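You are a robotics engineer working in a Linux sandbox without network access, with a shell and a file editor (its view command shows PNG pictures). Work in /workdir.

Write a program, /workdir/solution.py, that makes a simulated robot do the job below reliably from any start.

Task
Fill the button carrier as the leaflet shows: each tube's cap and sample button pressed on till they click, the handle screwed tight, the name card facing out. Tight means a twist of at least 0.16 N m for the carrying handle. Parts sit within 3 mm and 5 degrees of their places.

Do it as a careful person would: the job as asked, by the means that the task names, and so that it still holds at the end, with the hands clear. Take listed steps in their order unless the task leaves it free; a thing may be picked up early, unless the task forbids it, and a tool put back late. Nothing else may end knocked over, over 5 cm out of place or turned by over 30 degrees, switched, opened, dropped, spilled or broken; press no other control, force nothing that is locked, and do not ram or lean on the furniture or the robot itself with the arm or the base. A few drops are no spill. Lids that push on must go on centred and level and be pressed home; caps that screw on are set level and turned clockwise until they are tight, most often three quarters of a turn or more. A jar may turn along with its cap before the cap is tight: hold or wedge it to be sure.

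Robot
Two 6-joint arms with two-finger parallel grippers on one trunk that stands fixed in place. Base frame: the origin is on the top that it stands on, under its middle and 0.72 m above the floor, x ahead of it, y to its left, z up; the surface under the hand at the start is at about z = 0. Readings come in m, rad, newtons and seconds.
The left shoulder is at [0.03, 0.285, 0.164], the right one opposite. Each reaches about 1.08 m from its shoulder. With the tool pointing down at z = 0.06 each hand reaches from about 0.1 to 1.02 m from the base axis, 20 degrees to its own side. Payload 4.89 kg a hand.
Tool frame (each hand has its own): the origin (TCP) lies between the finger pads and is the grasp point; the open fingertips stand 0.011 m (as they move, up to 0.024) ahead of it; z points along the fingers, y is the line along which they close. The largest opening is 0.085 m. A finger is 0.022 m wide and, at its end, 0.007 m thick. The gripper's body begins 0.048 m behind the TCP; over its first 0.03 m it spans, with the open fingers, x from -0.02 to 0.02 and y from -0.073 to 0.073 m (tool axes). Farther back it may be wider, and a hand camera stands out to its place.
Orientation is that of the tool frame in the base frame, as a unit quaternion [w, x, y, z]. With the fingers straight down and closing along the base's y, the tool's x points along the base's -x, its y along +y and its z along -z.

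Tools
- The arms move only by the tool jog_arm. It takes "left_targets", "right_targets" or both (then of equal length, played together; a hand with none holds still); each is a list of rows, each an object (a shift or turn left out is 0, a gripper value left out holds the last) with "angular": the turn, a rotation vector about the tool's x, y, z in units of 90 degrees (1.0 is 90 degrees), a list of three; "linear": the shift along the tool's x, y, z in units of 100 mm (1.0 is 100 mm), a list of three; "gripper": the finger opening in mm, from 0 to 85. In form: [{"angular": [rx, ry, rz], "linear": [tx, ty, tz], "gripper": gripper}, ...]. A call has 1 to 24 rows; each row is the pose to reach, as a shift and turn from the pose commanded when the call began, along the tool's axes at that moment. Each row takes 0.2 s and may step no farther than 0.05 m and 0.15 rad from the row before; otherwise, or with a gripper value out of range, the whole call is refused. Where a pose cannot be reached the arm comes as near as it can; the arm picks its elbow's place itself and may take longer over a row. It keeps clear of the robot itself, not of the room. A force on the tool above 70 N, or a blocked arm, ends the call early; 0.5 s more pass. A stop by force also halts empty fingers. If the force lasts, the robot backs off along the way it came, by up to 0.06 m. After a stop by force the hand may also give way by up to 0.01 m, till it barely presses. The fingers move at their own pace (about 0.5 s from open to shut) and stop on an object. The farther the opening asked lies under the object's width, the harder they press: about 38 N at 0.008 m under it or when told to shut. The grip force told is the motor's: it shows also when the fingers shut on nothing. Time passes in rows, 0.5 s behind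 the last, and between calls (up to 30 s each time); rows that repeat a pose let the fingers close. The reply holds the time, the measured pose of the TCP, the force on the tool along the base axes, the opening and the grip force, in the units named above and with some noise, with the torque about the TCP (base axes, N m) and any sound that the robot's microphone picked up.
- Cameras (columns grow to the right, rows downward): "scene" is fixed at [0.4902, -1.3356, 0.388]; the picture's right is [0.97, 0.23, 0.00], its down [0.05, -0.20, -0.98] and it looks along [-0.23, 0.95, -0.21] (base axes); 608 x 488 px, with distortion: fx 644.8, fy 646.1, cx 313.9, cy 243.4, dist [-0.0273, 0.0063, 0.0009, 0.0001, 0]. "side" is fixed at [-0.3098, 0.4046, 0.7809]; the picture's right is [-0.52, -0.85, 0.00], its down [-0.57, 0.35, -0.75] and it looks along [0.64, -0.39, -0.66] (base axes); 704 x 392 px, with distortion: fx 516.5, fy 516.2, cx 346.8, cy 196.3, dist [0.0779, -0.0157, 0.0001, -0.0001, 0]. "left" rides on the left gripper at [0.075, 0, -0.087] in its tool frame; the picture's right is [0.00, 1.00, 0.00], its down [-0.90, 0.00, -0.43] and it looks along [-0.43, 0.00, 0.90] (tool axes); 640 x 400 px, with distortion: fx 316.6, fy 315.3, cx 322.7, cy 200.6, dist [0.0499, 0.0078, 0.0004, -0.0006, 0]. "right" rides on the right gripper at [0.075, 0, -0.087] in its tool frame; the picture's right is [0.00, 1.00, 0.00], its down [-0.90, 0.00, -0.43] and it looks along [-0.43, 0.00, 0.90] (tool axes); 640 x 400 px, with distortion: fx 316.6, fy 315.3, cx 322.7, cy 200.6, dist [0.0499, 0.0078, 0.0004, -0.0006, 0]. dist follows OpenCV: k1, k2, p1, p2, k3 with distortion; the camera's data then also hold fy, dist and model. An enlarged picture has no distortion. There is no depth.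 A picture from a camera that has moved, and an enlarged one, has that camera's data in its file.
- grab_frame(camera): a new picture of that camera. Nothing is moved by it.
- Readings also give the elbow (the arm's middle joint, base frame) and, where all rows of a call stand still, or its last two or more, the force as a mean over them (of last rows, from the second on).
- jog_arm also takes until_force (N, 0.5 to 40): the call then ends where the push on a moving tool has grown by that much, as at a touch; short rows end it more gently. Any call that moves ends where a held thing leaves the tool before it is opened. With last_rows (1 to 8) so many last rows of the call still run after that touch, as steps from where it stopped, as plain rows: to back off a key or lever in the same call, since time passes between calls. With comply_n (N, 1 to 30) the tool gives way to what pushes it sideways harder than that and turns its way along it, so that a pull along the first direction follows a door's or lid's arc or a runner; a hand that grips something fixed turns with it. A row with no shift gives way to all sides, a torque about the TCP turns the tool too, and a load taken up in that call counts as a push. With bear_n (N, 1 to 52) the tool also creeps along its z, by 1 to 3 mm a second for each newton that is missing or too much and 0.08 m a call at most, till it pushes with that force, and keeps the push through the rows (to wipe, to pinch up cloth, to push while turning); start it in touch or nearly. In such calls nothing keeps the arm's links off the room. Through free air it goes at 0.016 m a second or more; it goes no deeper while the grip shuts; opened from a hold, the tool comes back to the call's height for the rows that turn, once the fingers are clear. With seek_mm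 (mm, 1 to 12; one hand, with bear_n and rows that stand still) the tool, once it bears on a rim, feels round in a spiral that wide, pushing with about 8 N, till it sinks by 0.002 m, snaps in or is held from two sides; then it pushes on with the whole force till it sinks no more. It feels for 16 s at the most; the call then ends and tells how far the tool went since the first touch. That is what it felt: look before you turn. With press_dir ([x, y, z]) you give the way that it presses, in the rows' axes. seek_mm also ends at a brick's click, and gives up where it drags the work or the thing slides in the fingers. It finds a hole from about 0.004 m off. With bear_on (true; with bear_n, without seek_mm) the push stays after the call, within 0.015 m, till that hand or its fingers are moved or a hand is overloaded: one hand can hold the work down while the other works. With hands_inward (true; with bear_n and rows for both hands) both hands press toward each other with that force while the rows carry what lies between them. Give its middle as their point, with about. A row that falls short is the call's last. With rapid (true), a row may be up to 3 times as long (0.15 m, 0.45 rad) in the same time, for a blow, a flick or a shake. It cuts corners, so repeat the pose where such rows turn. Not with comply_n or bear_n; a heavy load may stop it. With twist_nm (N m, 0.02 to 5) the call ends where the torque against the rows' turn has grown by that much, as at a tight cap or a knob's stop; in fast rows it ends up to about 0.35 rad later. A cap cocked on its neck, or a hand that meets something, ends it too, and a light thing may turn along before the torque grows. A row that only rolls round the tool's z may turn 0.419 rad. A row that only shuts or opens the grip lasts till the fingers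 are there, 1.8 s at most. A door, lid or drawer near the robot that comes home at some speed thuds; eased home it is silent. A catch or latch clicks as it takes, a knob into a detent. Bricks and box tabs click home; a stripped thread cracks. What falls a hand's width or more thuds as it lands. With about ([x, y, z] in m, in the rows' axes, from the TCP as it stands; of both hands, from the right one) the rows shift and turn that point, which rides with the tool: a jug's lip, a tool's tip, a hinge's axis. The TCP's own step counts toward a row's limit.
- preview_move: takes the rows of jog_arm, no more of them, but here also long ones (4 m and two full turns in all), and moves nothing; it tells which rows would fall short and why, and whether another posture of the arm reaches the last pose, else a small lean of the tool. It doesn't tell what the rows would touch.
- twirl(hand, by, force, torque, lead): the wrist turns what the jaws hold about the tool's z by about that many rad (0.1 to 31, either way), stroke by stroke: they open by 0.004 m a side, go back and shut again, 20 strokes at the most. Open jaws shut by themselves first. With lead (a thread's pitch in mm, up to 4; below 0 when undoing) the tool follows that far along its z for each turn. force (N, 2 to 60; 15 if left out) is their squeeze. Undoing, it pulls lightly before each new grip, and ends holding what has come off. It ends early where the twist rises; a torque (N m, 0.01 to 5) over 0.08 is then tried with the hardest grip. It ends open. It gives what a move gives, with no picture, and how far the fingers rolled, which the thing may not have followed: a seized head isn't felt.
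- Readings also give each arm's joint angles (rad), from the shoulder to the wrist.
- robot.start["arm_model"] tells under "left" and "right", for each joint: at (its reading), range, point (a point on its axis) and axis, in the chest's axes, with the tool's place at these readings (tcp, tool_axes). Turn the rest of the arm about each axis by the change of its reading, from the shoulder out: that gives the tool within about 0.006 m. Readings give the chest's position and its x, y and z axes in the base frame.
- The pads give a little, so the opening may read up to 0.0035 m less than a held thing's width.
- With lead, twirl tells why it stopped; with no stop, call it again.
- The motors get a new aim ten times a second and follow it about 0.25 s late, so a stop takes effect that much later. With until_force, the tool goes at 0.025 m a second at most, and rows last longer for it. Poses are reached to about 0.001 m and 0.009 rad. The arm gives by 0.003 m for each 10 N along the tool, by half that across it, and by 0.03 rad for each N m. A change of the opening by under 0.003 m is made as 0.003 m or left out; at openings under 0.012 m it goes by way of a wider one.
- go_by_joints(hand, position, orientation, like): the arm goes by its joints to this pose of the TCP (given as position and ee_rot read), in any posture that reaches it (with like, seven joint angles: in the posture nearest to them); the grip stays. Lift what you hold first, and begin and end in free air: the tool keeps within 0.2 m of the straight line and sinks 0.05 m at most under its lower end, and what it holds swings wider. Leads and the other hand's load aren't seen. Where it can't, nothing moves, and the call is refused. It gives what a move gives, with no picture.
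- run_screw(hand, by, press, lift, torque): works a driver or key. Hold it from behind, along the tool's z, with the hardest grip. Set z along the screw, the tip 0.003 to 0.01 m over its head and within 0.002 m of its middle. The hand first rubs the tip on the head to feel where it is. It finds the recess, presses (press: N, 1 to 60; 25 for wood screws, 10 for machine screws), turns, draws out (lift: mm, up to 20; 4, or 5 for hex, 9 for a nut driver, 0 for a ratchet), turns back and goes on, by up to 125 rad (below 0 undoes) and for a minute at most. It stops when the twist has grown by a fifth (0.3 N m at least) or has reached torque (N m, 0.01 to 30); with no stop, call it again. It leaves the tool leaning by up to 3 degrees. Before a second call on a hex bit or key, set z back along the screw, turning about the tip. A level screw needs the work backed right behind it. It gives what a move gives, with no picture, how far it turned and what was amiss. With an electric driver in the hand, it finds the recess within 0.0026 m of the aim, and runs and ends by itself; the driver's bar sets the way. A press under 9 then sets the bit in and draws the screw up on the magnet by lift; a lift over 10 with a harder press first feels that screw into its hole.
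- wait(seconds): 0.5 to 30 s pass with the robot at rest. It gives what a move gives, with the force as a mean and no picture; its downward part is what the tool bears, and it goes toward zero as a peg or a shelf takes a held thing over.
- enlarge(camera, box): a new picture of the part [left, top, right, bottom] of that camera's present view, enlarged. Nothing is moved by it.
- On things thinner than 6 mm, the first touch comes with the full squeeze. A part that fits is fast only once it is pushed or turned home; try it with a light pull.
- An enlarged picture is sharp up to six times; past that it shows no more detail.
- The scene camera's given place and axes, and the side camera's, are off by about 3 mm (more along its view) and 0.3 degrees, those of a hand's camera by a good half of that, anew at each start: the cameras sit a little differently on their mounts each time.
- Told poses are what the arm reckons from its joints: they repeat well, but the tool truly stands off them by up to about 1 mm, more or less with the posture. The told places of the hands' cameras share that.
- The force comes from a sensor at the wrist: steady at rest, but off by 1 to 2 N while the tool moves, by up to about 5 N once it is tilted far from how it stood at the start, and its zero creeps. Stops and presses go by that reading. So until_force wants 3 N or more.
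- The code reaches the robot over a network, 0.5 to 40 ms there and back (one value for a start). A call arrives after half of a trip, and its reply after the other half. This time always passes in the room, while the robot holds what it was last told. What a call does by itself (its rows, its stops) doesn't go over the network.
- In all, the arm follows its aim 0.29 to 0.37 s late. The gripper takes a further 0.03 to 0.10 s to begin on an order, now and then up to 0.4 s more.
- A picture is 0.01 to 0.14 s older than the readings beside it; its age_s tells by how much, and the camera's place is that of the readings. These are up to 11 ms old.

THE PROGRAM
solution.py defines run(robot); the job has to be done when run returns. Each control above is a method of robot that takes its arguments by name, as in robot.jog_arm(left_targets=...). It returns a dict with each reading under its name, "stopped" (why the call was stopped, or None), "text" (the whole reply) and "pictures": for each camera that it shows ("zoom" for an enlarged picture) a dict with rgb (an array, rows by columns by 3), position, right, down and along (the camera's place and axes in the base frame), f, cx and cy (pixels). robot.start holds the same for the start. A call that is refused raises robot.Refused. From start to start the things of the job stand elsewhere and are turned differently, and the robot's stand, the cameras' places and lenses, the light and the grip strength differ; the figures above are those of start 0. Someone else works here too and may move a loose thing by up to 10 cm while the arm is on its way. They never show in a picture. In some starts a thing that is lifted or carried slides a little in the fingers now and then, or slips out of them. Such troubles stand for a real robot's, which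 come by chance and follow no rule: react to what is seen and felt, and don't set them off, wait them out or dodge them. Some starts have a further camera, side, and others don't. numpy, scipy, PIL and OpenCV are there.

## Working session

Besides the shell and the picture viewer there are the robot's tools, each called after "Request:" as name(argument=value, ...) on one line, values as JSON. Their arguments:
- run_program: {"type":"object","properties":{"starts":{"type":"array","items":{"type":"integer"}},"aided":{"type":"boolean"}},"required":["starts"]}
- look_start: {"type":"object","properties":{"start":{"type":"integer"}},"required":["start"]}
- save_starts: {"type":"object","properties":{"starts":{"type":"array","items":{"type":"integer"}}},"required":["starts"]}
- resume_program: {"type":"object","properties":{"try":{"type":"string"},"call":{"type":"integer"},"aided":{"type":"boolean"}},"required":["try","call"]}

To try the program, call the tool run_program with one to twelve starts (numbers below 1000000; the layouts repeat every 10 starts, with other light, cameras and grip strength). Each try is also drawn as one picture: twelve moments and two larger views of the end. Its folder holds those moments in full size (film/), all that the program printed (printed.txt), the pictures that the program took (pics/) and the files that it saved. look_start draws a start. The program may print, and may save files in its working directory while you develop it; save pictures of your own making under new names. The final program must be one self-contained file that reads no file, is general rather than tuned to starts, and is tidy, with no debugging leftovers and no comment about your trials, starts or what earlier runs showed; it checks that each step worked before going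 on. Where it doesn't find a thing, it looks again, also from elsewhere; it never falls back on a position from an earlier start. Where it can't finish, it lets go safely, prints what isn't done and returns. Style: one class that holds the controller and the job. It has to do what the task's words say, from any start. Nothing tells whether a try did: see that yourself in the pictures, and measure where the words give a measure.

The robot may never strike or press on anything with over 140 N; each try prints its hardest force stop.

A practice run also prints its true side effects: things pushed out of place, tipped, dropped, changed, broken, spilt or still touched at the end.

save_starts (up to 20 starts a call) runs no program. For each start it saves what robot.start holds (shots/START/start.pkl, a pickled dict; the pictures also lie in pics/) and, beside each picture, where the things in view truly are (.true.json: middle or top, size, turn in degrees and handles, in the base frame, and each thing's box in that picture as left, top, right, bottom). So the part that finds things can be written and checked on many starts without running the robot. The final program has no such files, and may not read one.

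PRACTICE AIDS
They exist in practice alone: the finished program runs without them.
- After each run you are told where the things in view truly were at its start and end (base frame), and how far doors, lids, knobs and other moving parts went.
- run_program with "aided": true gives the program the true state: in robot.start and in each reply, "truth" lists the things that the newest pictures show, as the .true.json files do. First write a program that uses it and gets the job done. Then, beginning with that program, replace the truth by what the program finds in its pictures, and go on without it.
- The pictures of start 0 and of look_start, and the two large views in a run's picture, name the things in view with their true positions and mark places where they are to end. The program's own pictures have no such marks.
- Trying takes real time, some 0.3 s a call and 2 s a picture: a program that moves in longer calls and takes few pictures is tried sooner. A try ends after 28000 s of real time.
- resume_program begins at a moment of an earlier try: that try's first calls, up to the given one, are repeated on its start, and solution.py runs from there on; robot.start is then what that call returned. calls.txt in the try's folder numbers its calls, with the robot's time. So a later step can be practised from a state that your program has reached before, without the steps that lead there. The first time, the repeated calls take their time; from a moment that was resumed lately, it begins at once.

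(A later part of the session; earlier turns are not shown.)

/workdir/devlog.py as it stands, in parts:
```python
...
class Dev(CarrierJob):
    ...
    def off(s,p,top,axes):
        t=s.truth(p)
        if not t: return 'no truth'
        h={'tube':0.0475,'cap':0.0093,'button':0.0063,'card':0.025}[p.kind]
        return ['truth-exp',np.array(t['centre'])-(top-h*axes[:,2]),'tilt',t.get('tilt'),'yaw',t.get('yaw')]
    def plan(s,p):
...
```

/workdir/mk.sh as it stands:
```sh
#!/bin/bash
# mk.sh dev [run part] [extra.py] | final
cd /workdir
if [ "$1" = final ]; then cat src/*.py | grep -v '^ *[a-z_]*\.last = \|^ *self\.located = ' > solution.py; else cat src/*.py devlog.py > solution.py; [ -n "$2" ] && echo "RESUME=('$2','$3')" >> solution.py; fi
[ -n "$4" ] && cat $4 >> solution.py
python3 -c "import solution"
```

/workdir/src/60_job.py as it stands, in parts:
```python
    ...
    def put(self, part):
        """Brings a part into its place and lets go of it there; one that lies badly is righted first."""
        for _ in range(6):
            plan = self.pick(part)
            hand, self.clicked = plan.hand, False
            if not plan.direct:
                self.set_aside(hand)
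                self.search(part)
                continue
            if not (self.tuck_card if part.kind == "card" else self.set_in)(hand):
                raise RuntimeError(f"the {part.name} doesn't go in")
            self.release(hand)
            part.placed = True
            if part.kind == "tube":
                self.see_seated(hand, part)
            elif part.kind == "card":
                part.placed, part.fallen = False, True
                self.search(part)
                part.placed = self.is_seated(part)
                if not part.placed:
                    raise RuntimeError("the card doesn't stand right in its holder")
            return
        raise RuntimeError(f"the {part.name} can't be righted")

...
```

```bash
cd /workdir; grep -v "fingers [0-9]" $(ls -d runs/*_start31 | tail -1)/log.txt | sed 's/truth-exp //' | cut -c1-140 | head -40
```

```text
[1322|574]   search purple button (307.2 -204.8 24.0) True
[1347|584]   located (276.5 -220.8 1.6) [0.5117 3]
[1375|594]   located (276.0 -220.5 2.1) [0.6698 3]
[1375|594]   found (276.0 -220.5 0.0) tilt 180 no truth
[1375|594] FIT purple button
[1375|594]   plan left False cost 10.79 tilt 45 (9.2 -0.0 -25.6) 5.7
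[1393|598]   spot (1.3 0.3 0.0) [0.4802 0.239] no truth
[1418|607]   lower -0.09152 (-0.4 0.1 -0.1) (-0.60 -2.10 -0.70) True
[1421|609]   search purple button (304.8 191.1 34.0) True
[1448|620]   located (294.8 190.6 30.2) [0.4334 3]
[1477|630]   located (296.1 182.6 29.8) [0.4678 3]
[1477|630]   found (296.1 182.6 29.8) tilt 90 no truth
[1477|630]   plan left False cost 3.025 tilt -45 (-17.8 0.0 5.4) 14.5
[1499|632]   spot (0.8 0.8 0.0) [0.4397 0.1581] no truth
[1521|640]   lower -0.1151 (0.4 -0.2 -0.1) (-0.10 -1.30 0.20) True
[1525|642]   search purple button (305.7 189.0 31.6) True
[1551|652]   located (310.3 188.2 19.6) [0.6473 3]
[1580|662]   located (309.9 188.4 18.7) [0.5894 3]
[1580|662]   found (309.9 188.4 18.7) tilt 180 no truth
[1580|662]   plan left False cost 8.948 tilt -60 (-15.3 -0.0 -22.3) 7.9
[1601|665]   spot (0.0 0.3 0.0) [0.5935 0.07087] no truth
[1624|674]   lower 0.00306 (0.3 -0.1 0.0) (0.00 -0.90 -0.40) True
[1627|676]   search purple button (291.4 253.6 36.3) True
[1658|687]   located (313.4 266.8 29.8) [0.7272 3]
[1687|697]   located (313.7 266.8 30.1) [0.7064 3]
[1687|697]   found (313.7 266.8 30.1) tilt 32 no truth
[1687|697]   plan left True cost 1.477 tilt 12 (3.6 0.0 15.8) 0.8
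[1694|699]   spot (-0.5 0.0 0.0) [0.7456 0.3679] no truth
[1716|707]   seat (167.9 -24.8 117.2) (-0.1 -0.3 0.0) [0.5392 2.853]
[1716|708]   hold 0.0227 23 moved (0.9 0.3 -0.8) 1.828 no truth
[1721|710]   lower 4.928 (-0.3 -0.3 4.9) (0.10 -1.00 0.60) True
[1726|714]   seated (-0.4 -0.4 1.0) [0.6543 2.098] no truth
[1732|718]     heard snap
[1745|722] END [orange button handle card]
[1745|723] card {'name': 'name card', 'centre': [0.04, 0.277, 0.033], 'size': [0.084, 0.002, 0.05], 'yaw': -75.0, 'tilt': 0, 'foot_top_z': [
```

```bash
cd /workdir; python3 - <<'EOF'
p='src/60_job.py'; s=open(p).read()
s=s.replace('''one that lies badly is righted first."""
        for _ in range(4):''','''one that lies badly is righted first."""
        for _ in range(6):''')
open(p,'w').write(s)
EOF
./mk.sh dev; tail -n 3 solution.py; grep -c "range(6)" src/60_job.py
```

```text
STOP_AFTER=None

LIMIT=1200
1
```

```bash
cd /workdir; sed -i 's/^LIMIT=1200/LIMIT=2400/' devlog.py; ./mk.sh dev; tail -n 1 solution.py
```

```text
LIMIT=2400
```

Request:
run_program(starts=[60,61,62,63,64,65,66,67,68,69], aided=true)

```text
start 60: the program ran to its end; ended at 2261 s after 952 calls; force stops 0; side effects: tubes card is still touched; picture: runs/042_start60/film.png
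truly, at the start (base frame, m): pink button tube middle [0.281, 0.287, 0.053], turned -105.0 degrees; yellow button tube middle [0.33, 0.203, 0.053], turned -105.0 degrees; teal button tube middle [0.263, 0.221, 0.053], turned -105.0 degrees; blue button tube middle [0.366, 0.334, 0.053], turned -105.0 degrees; purple button tube middle [0.299, 0.353, 0.053], turned -105.0 degrees; orange button tube middle [0.348, 0.269, 0.053], turned -105.0 degrees; name card middle [0.099, 0.274, 0.033], turned -98.0 degrees; pink cap middle [0.224, -0.29, 0.01], turned 165.0 degrees; pink sample button middle [0.302, -0.297, 0.018], turned -177.0 degrees; yellow cap middle [0.168, -0.373, 0.01], turned -160.0 degrees; yellow sample button middle [0.307, -0.396, 0.018], turned -177.0 degrees; teal cap middle [0.232, -0.169, 0.01], turned -173.0 degrees; teal sample button middle [0.299, -0.247, 0.018], turned -177.0 degrees; blue cap middle [0.092, -0.276, 0.01], turned 170.0 degrees; blue sample button middle [0.31, -0.446, 0.018], turned -177.0 degrees; purple cap middle [0.238, -0.352, 0.01], turned -180.0 degrees
truly, at the end (base frame, m): pink button tube middle [0.252, 0.042, 0.056], turned -151.0 degrees; yellow button tube middle [0.252, -0.025, 0.056], turned -130.0 degrees; teal button tube middle [0.252, -0.093, 0.056], turned -150.0 degrees; blue button tube middle [0.168, 0.042, 0.056], turned -169.0 degrees; purple button tube middle [0.168, -0.025, 0.056], turned -172.0 degrees; orange button tube middle [0.168, -0.093, 0.056], turned -178.0 degrees; name card middle [0.406, -0.285, 0.459], turned 0.0 degrees; pink cap middle [0.252, 0.042, 0.101], turned -179.0 degrees; pink sample button middle [0.252, 0.042, 0.111], turned -161.0 degrees; yellow cap middle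 [0.252, -0.025, 0.101], turned 139.0 degrees; yellow sample button middle [0.252, -0.025, 0.111], turned -161.0 degrees; teal cap middle [0.252, -0.093, 0.101], turned -173.0 degrees; teal sample button middle [0.252, -0.093, 0.111], turned -176.0 degrees; blue cap middle [0.168, 0.042, 0.101], turned -163.0 degrees; blue sample button middle [0.168, 0.042, 0.111], turned -102.0 degrees; purple cap middle [0.168, -0.025, 0.101], turned -157.0 degrees
[219|103]     STOP jog_arm stopped in row 14 (left hand): the held thing left the tool; the commanded pose is 
Trying again: the orange tube is not in the fingers
Trying again: the handle is not in its place
Trying again: the handle is not in its place
Trying again: no hand gets to the handle
Trying again: the handle is not in the fingers
Trying again: the handle is not in the fingers
Left out: the handle can't be fitted
Trying again: the card doesn't stand right in its holder
Trying again: the card doesn't go in
Left out: the card is not to be seen
Not done: handle, card
[2261|951] END [handle card]

start 61: the program ran to its end; ended at 1339 s after 582 calls; force stops 0; side effects: none; picture: runs/042_start61/film.png
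truly, at the start (base frame, m): pink button tube middle [0.266, 0.218, 0.053], turned -81.0 degrees; yellow button tube middle [0.346, 0.162, 0.053], turned -81.0 degrees; teal button tube middle [0.277, 0.15, 0.053], turned -81.0 degrees; blue button tube middle [0.324, 0.296, 0.053], turned -81.0 degrees; purple button tube middle [0.255, 0.285, 0.053], turned -81.0 degrees; orange button tube middle [0.335, 0.229, 0.053], turned -81.0 degrees; name card middle [0.04, 0.277, 0.033], turned -75.0 degrees; pink cap middle [0.216, -0.307, 0.01], turned 176.0 degrees; pink sample button middle [0.3, -0.306, 0.018], turned 176.0 degrees; yellow cap middle [0.075, -0.297, 0.01], turned -160.0 degrees; yellow sample button middle [0.293, -0.406, 0.018], turned 176.0 degrees; teal cap middle [0.219, -0.229, 0.01], turned -179.0 degrees; teal sample button middle [0.303, -0.256, 0.018], turned 176.0 degrees; blue cap middle [0.08, -0.195, 0.01], turned 154.0 degrees; blue sample button middle [0.29, -0.456, 0.018], turned 176.0 degrees; purple cap middle [0.21, -0.413, 0.01], turned 153.0 degrees
truly, at the end (base frame, m): pink button tube middle [0.252, 0.042, 0.056], turned -102.0 degrees; yellow button tube middle [0.252, -0.026, 0.056], turned -111.0 degrees; teal button tube middle [0.252, -0.094, 0.056], turned -94.0 degrees; blue button tube middle [0.168, 0.043, 0.056], turned -141.0 degrees; purple button tube middle [0.168, -0.026, 0.056], turned -141.0 degrees; orange button tube middle [0.167, -0.093, 0.056], turned -126.0 degrees; name card middle [0.127, -0.026, 0.034], turned -90.0 degrees; pink cap middle [0.252, 0.042, 0.101], turned -155.0 degrees; pink sample button middle [0.252, 0.042, 0.111], turned -179.0 degrees; yellow cap middle [0.252, -0.026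, 0.101], turned -10.0 degrees; yellow sample button middle [0.252, -0.026, 0.111], turned -169.0 degrees; teal cap middle [0.252, -0.094, 0.101], turned -165.0 degrees; teal sample button middle [0.252, -0.094, 0.111], turned 175.0 degrees; blue cap middle [0.168, 0.043, 0.101], turned 168.0 degrees; blue sample button middle [0.168, 0.043, 0.111], turned -110.0 degrees; purple cap middle [0.168, -0.026, 0.101], turned 105.0 degrees
[40|21]     STOP jog_arm stopped in row 11 (left hand): the held thing left the tool; the commanded pose is no
Trying again: the pink tube is not in the fingers
Trying again: the teal tube doesn't go in
[656|311]     STOP jog_arm stopped in row 7 (left hand): the held thing left the tool; the commanded pose is n
Trying again: the purple cap is not in the fingers
[1280|554]   twist 0.25
[1339|581] END []

start 62: the program ran to its end; ended at 1370 s after 541 calls; force stops 0; side effects: none; picture: runs/042_start62/film.png
truly, at the start (base frame, m): pink button tube middle [0.331, 0.257, 0.053], turned -64.0 degrees; yellow button tube middle [0.424, 0.227, 0.053], turned -64.0 degrees; teal button tube middle [0.361, 0.196, 0.053], turned -64.0 degrees; blue button tube middle [0.363, 0.349, 0.053], turned -64.0 degrees; purple button tube middle [0.301, 0.318, 0.053], turned -64.0 degrees; orange button tube middle [0.393, 0.288, 0.053], turned -64.0 degrees; name card middle [0.044, 0.242, 0.033], turned -97.0 degrees; pink cap middle [0.221, -0.299, 0.01], turned -175.0 degrees; pink sample button middle [0.33, -0.227, 0.018], turned -176.0 degrees; yellow cap middle [0.07, -0.309, 0.01], turned 158.0 degrees; yellow sample button middle [0.337, -0.326, 0.018], turned -176.0 degrees; teal cap middle [0.094,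 -0.201, 0.01], turned -143.0 degrees; teal sample button middle [0.326, -0.177, 0.018], turned -176.0 degrees; blue cap middle [0.241, -0.239, 0.01], turned -167.0 degrees; blue sample button middle [0.34, -0.376, 0.018], turned -176.0 degrees; purple cap middle [0.139, -0.303, 0.01], turned 176.0 degrees
truly, at the end (base frame, m): pink button tube middle [0.252, 0.042, 0.056], turned -109.0 degrees; yellow button tube middle [0.252, -0.026, 0.056], turned -109.0 degrees; teal button tube middle [0.252, -0.094, 0.056], turned -109.0 degrees; blue button tube middle [0.167, 0.042, 0.056], turned -124.0 degrees; purple button tube middle [0.167, -0.026, 0.056], turned -124.0 degrees; orange button tube middle [0.167, -0.093, 0.056], turned -124.0 degrees; name card middle [0.126, -0.027, 0.034], turned -90.0 degrees; pink cap middle [0.252, 0.042, 0.101], turned -160.0 degrees; pink sample button middle [0.252, 0.042, 0.111], turned -153.0 degrees; yellow cap middle [0.252, -0.026, 0.101], turned -65.0 degrees; yellow sample button middle [0.252, -0.026, 0.111], turned -161.0 degrees; teal cap middle [0.252, -0.094, 0.101], turned -128.0 degrees; teal sample button middle [0.252, -0.094, 0.111], turned -174.0 degrees; blue cap middle [0.167, 0.042, 0.101], turned -151.0 degrees; blue sample button middle [0.167, 0.042, 0.111], turned -176.0 degrees; purple cap middle [0.167, -0.026, 0.101], turned -168.0 degrees
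Trying again: the yellow tube is not in the fingers
[588|280]     STOP jog_arm stopped in row 12 (left hand): the held thing left the tool; the commanded pose is 
Trying again: the orange cap is not in the fingers
Trying again: no hand has room for the orange cap
Trying again: no hand has room for the orange cap
Trying again: no hand has room for the orange cap
Trying again: no hand has room for the orange cap
Left out: the orange cap can't be fitted
[1308|513]   twist 0.245
Not done: orange cap, orange button
[1370|540] END [orange cap orange button]

start 63: the program ran to its end; ended at 1107 s after 469 calls; force stops 0; side effects: none; picture: runs/042_start63/film.png
truly, at the start (base frame, m): pink button tube middle [0.294, 0.259, 0.053], turned -108.0 degrees; yellow button tube middle [0.339, 0.172, 0.053], turned -108.0 degrees; teal button tube middle [0.273, 0.194, 0.053], turned -108.0 degrees; blue button tube middle [0.381, 0.302, 0.053], turned -108.0 degrees; purple button tube middle [0.315, 0.323, 0.053], turned -108.0 degrees; orange button tube middle [0.36, 0.237, 0.053], turned -108.0 degrees; name card middle [0.168, 0.355, 0.033], turned -97.0 degrees; pink cap middle [0.228, -0.3, 0.01], turned 153.0 degrees; pink sample button middle [0.314, -0.329, 0.018], turned -177.0 degrees; yellow cap middle [0.164, -0.369, 0.01], turned 153.0 degrees; yellow sample button middle [0.32, -0.428, 0.018], turned -177.0 degrees; teal cap middle [0.218, -0.175, 0.01], turned -177.0 degrees; teal sample button middle [0.311, -0.279, 0.018], turned -177.0 degrees; blue cap middle [0.05, -0.219, 0.01], turned -177.0 degrees; blue sample button middle [0.322, -0.478, 0.018], turned -177.0 degrees; purple cap middle [0.225, -0.391, 0.01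], turned -177.0 degrees
truly, at the end (base frame, m): pink button tube middle [0.252, 0.043, 0.056], turned -152.0 degrees; yellow button tube middle [0.252, -0.025, 0.056], turned -138.0 degrees; teal button tube middle [0.252, -0.094, 0.056], turned -139.0 degrees; blue button tube middle [0.168, 0.043, 0.056], turned -168.0 degrees; purple button tube middle [0.168, -0.026, 0.056], turned -108.0 degrees; orange button tube middle [0.168, -0.093, 0.056], turned -108.0 degrees; name card middle [0.127, -0.026, 0.034], turned -90.0 degrees; pink cap middle [0.252, 0.043, 0.101], turned 168.0 degrees; pink sample button middle [0.252, 0.043, 0.111], turned -161.0 degrees; yellow cap middle [0.252, -0.025, 0.101], turned 93.0 degrees; yellow sample button middle [0.252, -0.025, 0.111], turned -161.0 degrees; teal cap middle [0.252, -0.094, 0.101], turned -177.0 degrees; teal sample button middle [0.252, -0.094, 0.111], turned -176.0 degrees; blue cap middle [0.168, 0.043, 0.101], turned -147.0 degrees; blue sample button middle [0.168, 0.043, 0.111], turned -72.0 degrees; purple cap middle [0.168, -0.026, 0.101], turned -162.0 degrees
[1042|440]   twist 0.285
[1107|468] END []

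start 64: the program ran to its end; ended at 1094 s after 461 calls; force stops 0; side effects: none; picture: runs/042_start64/film.png
truly, at the start (base frame, m): pink button tube middle [0.31, 0.264, 0.053], turned -101.0 degrees; yellow button tube middle [0.366, 0.184, 0.053], turned -101.0 degrees; teal button tube middle [0.297, 0.197, 0.053], turned -101.0 degrees; blue button tube middle [0.392, 0.317, 0.053], turned -101.0 degrees; purple button tube middle [0.323, 0.331, 0.053], turned -101.0 degrees; orange button tube middle [0.379, 0.251, 0.053], turned -101.0 degrees; name card middle [-0.026, 0.281, 0.033], turned -93.0 degrees; pink cap middle [0.167, -0.208, 0.01], turned -175.0 degrees; pink sample button middle [0.263, -0.166, 0.018], turned 175.0 degrees; yellow cap middle [0.055, -0.281, 0.01], turned 166.0 degrees; yellow sample button middle [0.255, -0.266, 0.018], turned 175.0 degrees; teal cap middle [0.162, -0.099, 0.01], turned 170.0 degrees; teal sample button middle [0.267, -0.116, 0.018], turned 175.0 degrees; blue cap middle [0.067, -0.205, 0.01], turned -179.0 degrees; blue sample button middle [0.251, -0.316, 0.018], turned 175.0 degrees; purple cap middle [0.141, -0.301, 0.01], turned -158.0 degrees
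truly, at the end (base frame, m): pink button tube middle [0.202, 0.143, 0.056], turned -131.0 degrees; yellow button tube middle [0.202, 0.075, 0.056], turned -131.0 degrees; teal button tube middle [0.202, 0.007, 0.056], turned -130.0 degrees; blue button tube middle [0.118, 0.143, 0.056], turned -162.0 degrees; purple button tube middle [0.118, 0.075, 0.056], turned -176.0 degrees; orange button tube middle [0.117, 0.007, 0.056], turned -161.0 degrees; name card middle [0.077, 0.076, 0.034], turned -90.0 degrees; pink cap middle [0.202, 0.143, 0.101], turned -144.0 degrees; pink sample button middle [0.202, 0.143, 0.111], turned -171.0 degrees; yellow cap middle [0.202, 0.075, 0.101], turned -105.0 degrees; yellow sample button middle [0.202, 0.075, 0.111], turned -174.0 degrees; teal cap middle [0.202, 0.007, 0.101], turned -175.0 degrees; teal sample button middle [0.202, 0.007, 0.111], turned 173.0 degrees; blue cap middle [0.118, 0.143, 0.101], turned -149.0 degrees; blue sample button middle [0.118, 0.143, 0.111], turned -172.0 degrees; purple cap middle [0.118, 0.075, 0.101], turned -144.0 degrees
[961|414]   twist 0.295
[1094|460] END []

start 65: the program ran to its end; ended at 1110 s after 466 calls; force stops 0; side effects: none; picture: runs/042_start65/film.png
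truly, at the start (base frame, m): pink button tube middle [0.276, 0.249, 0.053], turned -58.0 degrees; yellow button tube middle [0.371, 0.229, 0.053], turned -58.0 degrees; teal button tube middle [0.312, 0.192, 0.053], turned -58.0 degrees; blue button tube middle [0.299, 0.344, 0.053], turned -58.0 degrees; purple button tube middle [0.24, 0.307, 0.053], turned -58.0 degrees; orange button tube middle [0.335, 0.286, 0.053], turned -58.0 degrees; name card middle [0.096, 0.234, 0.033], turned -128.0 degrees; pink cap middle [0.213, -0.302, 0.01], turned 178.0 degrees; pink sample button middle [0.309, -0.35, 0.018], turned 175.0 degrees; yellow cap middle [0.024, -0.301, 0.01], turned -175.0 degrees; yellow sample button middle [0.301, -0.45, 0.018], turned 175.0 degrees; teal cap middle [0.332, -0.115, 0.01], turned 162.0 degrees; teal sample button middle [0.313, -0.3, 0.018], turned 175.0 degrees; blue cap middle [0.079, -0.315, 0.01], turned 175.0 degrees; blue sample button middle [0.296, -0.5, 0.018], turned 175.0 degrees; purple cap middle [0.15, -0.322, 0.01], turned -179.0 degrees
truly, at the end (base frame, m): pink button tube middle [0.252, 0.042, 0.056], turned -88.0 degrees; yellow button tube middle [0.252, -0.025, 0.056], turned -102.0 degrees; teal button tube middle [0.252, -0.094, 0.056], turned -88.0 degrees; blue button tube middle [0.168, 0.042, 0.056], turned -133.0 degrees; purple button tube middle [0.168, -0.025, 0.056], turned -74.0 degrees; orange button tube middle [0.167, -0.094, 0.056], turned -73.0 degrees; name card middle [0.127, -0.026, 0.034], turned -91.0 degrees; pink cap middle [0.252, 0.042, 0.101], turned -172.0 degrees; pink sample button middle [0.252, 0.042, 0.111], turned -171.0 degrees; yellow cap middle [0.252, -0.025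, 0.101], turned -85.0 degrees; yellow sample button middle [0.252, -0.025, 0.111], turned 54.0 degrees; teal cap middle [0.252, -0.094, 0.101], turned 163.0 degrees; teal sample button middle [0.252, -0.094, 0.111], turned 175.0 degrees; blue cap middle [0.168, 0.042, 0.101], turned -34.0 degrees; blue sample button middle [0.168, 0.042, 0.111], turned 21.0 degrees; purple cap middle [0.168, -0.025, 0.101], turned -165.0 degrees
[1044|437]   twist 0.3
[1110|465] END []

start 66: the program ran to its end; ended at 1104 s after 467 calls; force stops 0; side effects: none; picture: runs/042_start66/film.png
truly, at the start (base frame, m): pink button tube middle [0.28, 0.255, 0.053], turned -95.0 degrees; yellow button tube middle [0.345, 0.181, 0.053], turned -95.0 degrees; teal button tube middle [0.275, 0.187, 0.053], turned -95.0 degrees; blue button tube middle [0.355, 0.317, 0.053], turned -95.0 degrees; purple button tube middle [0.286, 0.323, 0.053], turned -95.0 degrees; orange button tube middle [0.35, 0.249, 0.053], turned -95.0 degrees; name card middle [0.049, 0.228, 0.033], turned -92.0 degrees; pink cap middle [0.255, -0.298, 0.01], turned -180.0 degrees; pink sample button middle [0.335, -0.321, 0.018], turned 179.0 degrees; yellow cap middle [0.064, -0.309, 0.01], turned 152.0 degrees; yellow sample button middle [0.333, -0.421, 0.018], turned 179.0 degrees; teal cap middle [0.1, -0.244, 0.01], turned -177.0 degrees; teal sample button middle [0.335, -0.271, 0.018], turned 179.0 degrees; blue cap middle [0.198, -0.302, 0.01], turned 176.0 degrees; blue sample button middle [0.332, -0.471, 0.018], turned 179.0 degrees; purple cap middle [0.257, -0.405, 0.01], turned -160.0 degrees
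truly, at the end (base frame, m): pink button tube middle [0.252, 0.042, 0.056], turned -125.0 degrees; yellow button tube middle [0.252, -0.025, 0.056], turned -124.0 degrees; teal button tube middle [0.252, -0.094, 0.056], turned -129.0 degrees; blue button tube middle [0.168, 0.042, 0.056], turned -156.0 degrees; purple button tube middle [0.168, -0.026, 0.056], turned -169.0 degrees; orange button tube middle [0.167, -0.094, 0.056], turned -155.0 degrees; name card middle [0.126, -0.024, 0.034], turned -90.0 degrees; pink cap middle [0.252, 0.042, 0.101], turned -165.0 degrees; pink sample button middle [0.252, 0.042, 0.111], turned -166.0 degrees; yellow cap middle [0.252, -0.025, 0.101], turned -73.0 degrees; yellow sample button middle [0.252, -0.025, 0.111], turned -166.0 degrees; teal cap middle [0.252, -0.094, 0.101], turned -162.0 degrees; teal sample button middle [0.252, -0.094, 0.111], turned 175.0 degrees; blue cap middle [0.168, 0.042, 0.101], turned -170.0 degrees; blue sample button middle [0.168, 0.042, 0.111], turned -77.0 degrees; purple cap middle [0.168, -0.026, 0.101], turned -149.0 degrees
[1044|439]   twist 0.295
[1104|466] END []

start 67: the program ran to its end; ended at 1891 s after 785 calls; force stops 0; side effects: none; picture: runs/042_start67/film.png
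truly, at the start (base frame, m): pink button tube middle [0.313, 0.254, 0.053], turned -95.0 degrees; yellow button tube middle [0.377, 0.181, 0.053], turned -95.0 degrees; teal button tube middle [0.308, 0.187, 0.053], turned -95.0 degrees; blue button tube middle [0.388, 0.317, 0.053], turned -95.0 degrees; purple button tube middle [0.318, 0.322, 0.053], turned -95.0 degrees; orange button tube middle [0.383, 0.249, 0.053], turned -95.0 degrees; name card middle [0.222, 0.389, 0.033], turned -97.0 degrees; pink cap middle [0.23, -0.274, 0.01], turned -178.0 degrees; pink sample button middle [0.298, -0.269, 0.018], turned 177.0 degrees; yellow cap middle [0.171, -0.359, 0.01], turned 161.0 degrees; yellow sample button middle [0.292, -0.369, 0.018], turned 177.0 degrees; teal cap middle [0.217, -0.165, 0.01], turned -175.0 degrees; teal sample button middle [0.301, -0.219, 0.018], turned 177.0 degrees; blue cap middle [0.074, -0.25, 0.01], turned -179.0 degrees; blue sample button middle [0.29, -0.419, 0.018], turned 177.0 degrees; purple cap middle [0.233, -0.33, 0.01], turned 180.0 degrees
truly, at the end (base frame, m): pink button tube middle [0.253, 0.093, 0.056], turned -125.0 degrees; yellow button tube middle [0.255, 0.024, 0.057], turned -124.0 degrees; teal button tube middle [0.252, -0.043, 0.056], turned -124.0 degrees; blue button tube middle [0.168, 0.092, 0.056], turned -148.0 degrees; purple button tube middle [0.168, 0.024, 0.056], turned -154.0 degrees; orange button tube middle [0.168, -0.043, 0.056], turned -154.0 degrees; name card middle [0.222, 0.389, 0.033], turned -97.0 degrees; pink cap middle [0.253, 0.093, 0.101], turned -148.0 degrees; pink sample button middle [0.253, 0.093, 0.111], turned -139.0 degrees; yellow cap middle [0.259,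 0.023, 0.101], turned 102.0 degrees; yellow sample button middle [0.26, 0.023, 0.112], turned -169.0 degrees; teal cap middle [0.252, -0.043, 0.101], turned -163.0 degrees; teal sample button middle [0.252, -0.043, 0.111], turned 177.0 degrees; blue cap middle [0.168, 0.092, 0.101], turned -150.0 degrees; blue sample button middle [0.168, 0.092, 0.111], turned -168.0 degrees; purple cap middle [0.168, 0.024, 0.101], turned 170.0 degrees
[889|416]     STOP jog_arm stopped in row 15 (right hand): the held thing left the tool; the commanded pose is
Trying again: the handle is not in the fingers
Trying again: the handle doesn't go in
Trying again: no hand gets to the handle
Trying again: no hand gets to the handle
Trying again: no hand gets to the handle
Left out: the handle can't be fitted
Not done: handle, card
[1884|784] END [handle card]

start 68: the program did not end by itself; ended at 2545 s after 897 calls; force stops 0; side effects: tubes yellow cap is still touched; picture: runs/042_start68/film.png
truly, at the start (base frame, m): pink button tube middle [0.257, 0.397, 0.053], turned -111.0 degrees; yellow button tube middle [0.299, 0.309, 0.053], turned -111.0 degrees; teal button tube middle [0.233, 0.334, 0.053], turned -111.0 degrees; blue button tube middle [0.346, 0.437, 0.053], turned -111.0 degrees; purple button tube middle [0.281, 0.461, 0.053], turned -111.0 degrees; orange button tube middle [0.323, 0.373, 0.053], turned -111.0 degrees; name card middle [-0.051, 0.285, 0.033], turned -63.0 degrees; pink cap middle [0.194, -0.211, 0.01], turned 171.0 degrees; pink sample button middle [0.262, -0.222, 0.018], turned 177.0 degrees; yellow cap middle [0.015, -0.306, 0.01], turned 162.0 degrees; yellow sample button middle [0.257, -0.322, 0.018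], turned 177.0 degrees; teal cap middle [0.192, -0.134, 0.01], turned -174.0 degrees; teal sample button middle [0.264, -0.173, 0.018], turned 177.0 degrees; blue cap middle [0.111, -0.199, 0.01], turned -150.0 degrees; blue sample button middle [0.255, -0.372, 0.018], turned 177.0 degrees; purple cap middle [0.163, -0.299, 0.01], turned 170.0 degrees
truly, at the end (base frame, m): pink button tube middle [0.202, 0.142, 0.056], turned -111.0 degrees; yellow button tube middle [0.201, 0.074, 0.056], turned -112.0 degrees; teal button tube middle [0.202, 0.007, 0.056], turned -127.0 degrees; blue button tube middle [0.118, 0.143, 0.056], turned 174.0 degrees; purple button tube middle [0.117, 0.075, 0.056], turned 144.0 degrees; orange button tube middle [0.318, 0.03, 0.014], turned -90.0 degrees; name card middle [-0.051, 0.285, 0.033], turned -63.0 degrees; pink cap middle [0.202, 0.142, 0.101], turned -158.0 degrees; pink sample button middle [0.262, -0.222, 0.018], turned 177.0 degrees; yellow cap middle [0.258, 0.031, 0.107], turned -96.0 degrees; yellow sample button middle [0.257, -0.322, 0.018], turned 177.0 degrees; teal cap middle [0.192, -0.134, 0.01], turned -174.0 degrees; teal sample button middle [0.264, -0.173, 0.018], turned 177.0 degrees; blue cap middle [0.111, -0.199, 0.01], turned -150.0 degrees; blue sample button middle [0.255, -0.372, 0.018], turned 177.0 degrees; purple cap middle [0.163, -0.299, 0.01], turned 170.0 degrees
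Trying again: the orange tube doesn't go in
Trying again: the orange tube is not in its place
Trying again: the orange tube can't be righted
Trying again: the orange tube can't be righted
Trying again: the orange tube can't be righted
Left out: the orange tube can't be fitted

start 69: the program ran to its end; ended at 1181 s after 481 calls; force stops 0; side effects: none; picture: runs/042_start69/film.png
truly, at the start (base frame, m): pink button tube middle [0.298, 0.303, 0.053], turned -124.0 degrees; yellow button tube middle [0.318, 0.207, 0.053], turned -124.0 degrees; teal button tube middle [0.26, 0.246, 0.053], turned -124.0 degrees; blue button tube middle [0.394, 0.321, 0.053], turned -124.0 degrees; purple button tube middle [0.336, 0.359, 0.053], turned -124.0 degrees; orange button tube middle [0.356, 0.264, 0.053], turned -124.0 degrees; name card middle [-0.011, 0.275, 0.033], turned -54.0 degrees; pink cap middle [0.227, -0.322, 0.01], turned -179.0 degrees; pink sample button middle [0.304, -0.321, 0.018], turned -176.0 degrees; yellow cap middle [0.164, -0.373, 0.01], turned 145.0 degrees; yellow sample button middle [0.312, -0.421, 0.018], turned -176.0 degrees; teal cap middle [0.333, -0.132, 0.01], turned -150.0 degrees; teal sample button middle [0.3, -0.272, 0.018], turned -176.0 degrees; blue cap middle [0.211, -0.189, 0.01], turned -173.0 degrees; blue sample button middle [0.315, -0.471, 0.018], turned -176.0 degrees; purple cap middle [0.234, -0.38, 0.01], turned 180.0 degrees
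truly, at the end (base frame, m): pink button tube middle [0.252, 0.043, 0.056], turned -170.0 degrees; yellow button tube middle [0.252, -0.026, 0.056], turned -153.0 degrees; teal button tube middle [0.251, -0.093, 0.056], turned -168.0 degrees; blue button tube middle [0.168, 0.043, 0.056], turned 176.0 degrees; purple button tube middle [0.167, -0.025, 0.056], turned 162.0 degrees; orange button tube middle [0.167, -0.093, 0.056], turned 177.0 degrees; name card middle [0.126, -0.025, 0.034], turned -90.0 degrees; pink cap middle [0.252, 0.043, 0.101], turned -162.0 degrees; pink sample button middle [0.252, 0.043, 0.111], turned -157.0 degrees; yellow cap middle [0.252, -0.026, 0.101], turned 85.0 degrees; yellow sample button middle [0.252, -0.026, 0.111], turned -161.0 degrees; teal cap middle [0.251, -0.093, 0.101], turned -150.0 degrees; teal sample button middle [0.251, -0.093, 0.111], turned -174.0 degrees; blue cap middle [0.168, 0.043, 0.101], turned -158.0 degrees; blue sample button middle [0.168, 0.043, 0.111], turned -69.0 degrees; purple cap middle [0.167, -0.025, 0.101], turned -165.0 degrees
[1096|446]   twist 0.27
[1180|480] END []
```

```bash
cd /workdir; grep "FIT handle" -A70 runs/042_start60/log.txt | grep -v "fingers [0-9]" | sed 's/truth-exp //; s/no truth//; s/  */ /g' | cut -c1-120 | head -32
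```

```text
[880|429] FIT handle
[880|429] plan right True cost 0.4746 tilt 0 (0.0 0.0 -0.6) 0.3
[911|435] spot (2.3 0.1 -0.0) [0.7209 4.394] 
[926|442] seat (209.1 -25.3 170.0) (-0.5 -2.2 0.0) [0.7311 2.708]
[926|443] hold 0.0316 25.5 moved (-0.3 0.9 -0.5) 2.577 
[930|445] lower 14.31 (-0.1 -0.1 14.3) (-0.30 -0.20 1.10) True
[934|448] lower 14.4 (-0.4 0.6 14.4) (-200.0 100.0 600.0) True
[937|451] lower 14.1 (0.2 0.1 14.1) (0.00 0.00 1.00) True
[941|454] lower 14.1 (0.4 0.5 14.1) (-0.30 0.00 0.90) True
[944|457] lower 14.31 (0.2 -0.4 14.3) (-0.40 -0.30 0.80) True
[948|460] lower 14.1 (0.2 0.6 14.1) (0.10 0.20 0.80) True
[951|463] lower 14.2 (0.2 0.5 14.2) (0.20 -0.20 0.80) True
[955|466] lower 14.2 (0.5 0.3 14.2) (-200.0 -100.0 700.0) True
[958|469] lower 14.1 (0.1 0.2 14.1) (0.10 -0.30 1.40) True
[963|472] lower 0.006706 (0.2 -0.0 0.0) (-0.10 -0.20 1.20) True
[967|476] TROUBLE the handle is not in its place
[967|476] search handle (209.3 -28.6 170.0) True
[977|482] located (202.0 -35.5 171.4) [0.4938 3]
[998|489] located (204.4 -37.1 172.2) [0.5046 3]
[998|489] found (204.4 -37.1 172.2) tilt 10 
[998|489] plan left True cost 0.3383 tilt 0 (0.0 0.0 -0.6) 0.2
[1013|492] plan left True cost 0.3707 tilt 0 (0.0 0.0 -0.6) 0.2
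[1039|496] spot (1.8 1.3 0.0) [0.3599 0.1892] 
[1051|503] seat (210.3 -22.8 170.0) (1.2 2.6 0.0) [0.6852 2.26]
[1051|504] hold 0.0313 29.1 moved (-0.8 -0.6 1.0) 1.948 
[1056|506] lower 1.005 (-0.3 0.6 1.0) (-0.40 1.10 1.10) True
[1060|510] TROUBLE the handle is not in its place
[1060|510] search handle (210.1 -22.2 171.0) True
[1088|520] located (223.5 -46.6 121.5) [0.4184 3]
[1117|530] located (226.8 1.0 106.4) [0.4638 3]
[1117|530] found (226.8 1.0 128.1) tilt 26 
[1117|530] plan left True cost 0.8032 tilt 0 (0.0 0.0 -0.6) 0.5
```

```bash
cd /workdir; ls; wc -l src/*.py; cat mk.sh; cat lg.sh
```

```text
base0.py
bound.pkl
d1.txt
d2.txt
d8.py
dev.py
devlog.py
dry.py
dryc.py
exp1.py
exp2.py
exp3.py
exp_collect.py
fail4.pkl
fail5.pkl
fail8.pkl
holds.pkl
lg.sh
lib.py
meas.py
mk.sh
mont.py
old_carrier.py
pics
runs
rv.py
shots
solution.py
src
src_v1
src_v2
src_v3
src_v4
start0
t1.py
t10.py
t11.py
t12.py
t13.py
t14.py
t15.py
t16.py
t17.py
t18.py
t19.py
t2.py
t20.py
t21.py
t22.py
t23.py
t24.py
t25.py
t26.py
t27.py
t28.py
t29.py
t3.py
t30.py
t31.py
t32.py
t33.py
t34.py
t35.py
t36.py
t37.py
t38.py
t39.py
t4.py
t40.py
t41.py
t42.py
t43.py
t44.py
t45.py
t46.py
t47.py
t48.py
t49.py
t5.py
t50.py
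t51.py
t52.py
t53.py
t54.py
t55.py
t56.py
t57.py
t58.py
t59.py
t6.py
t60.py
t61.py
t62.py
t63.py
t7.py
t8.py
t9.py
v
x.py
x_card.py
x_drop.py
x_harness.py
x_mast.py
   13 src/00_head.py
  218 src/10_geom.py
  246 src/20_view.py
  214 src/30_find.py
  115 src/35_fallen.py
  111 src/40_parts.py
  291 src/50_motion.py
  657 src/60_job.py
 1865 total
#!/bin/bash
# mk.sh dev [run part] [extra.py] | final
cd /workdir
if [ "$1" = final ]; then cat src/*.py | grep -v '^ *[a-z_]*\.last = \|^ *self\.located = ' > solution.py; else cat src/*.py devlog.py > solution.py; [ -n "$2" ] && echo "RESUME=('$2','$3')" >> solution.py; fi
[ -n "$4" ] && cat $4 >> solution.py
python3 -c "import solution"
#!/bin/bash
# condensed log: lg.sh RUN_START
grep -v "fingers [0-9]\|heard.*snap\|twirl" /workdir/runs/$1*/log.txt | awk '/FIT/{if(t)printf "%s",b; b=""; t=0} /TROUBLE|MOVED|STOP|SHORT|None None|search [^c]|search cap/{t=1} {b=b $0 "\n"} END{if(t)printf "%s",b}' | sed 's/truth-exp //; s/ yaw [-0-9]*//; s/  */ /g' | cut -c1-130 | awk '/ lower /{n++; if(n>2) next} !/ lower /{n=0} {print}'
```

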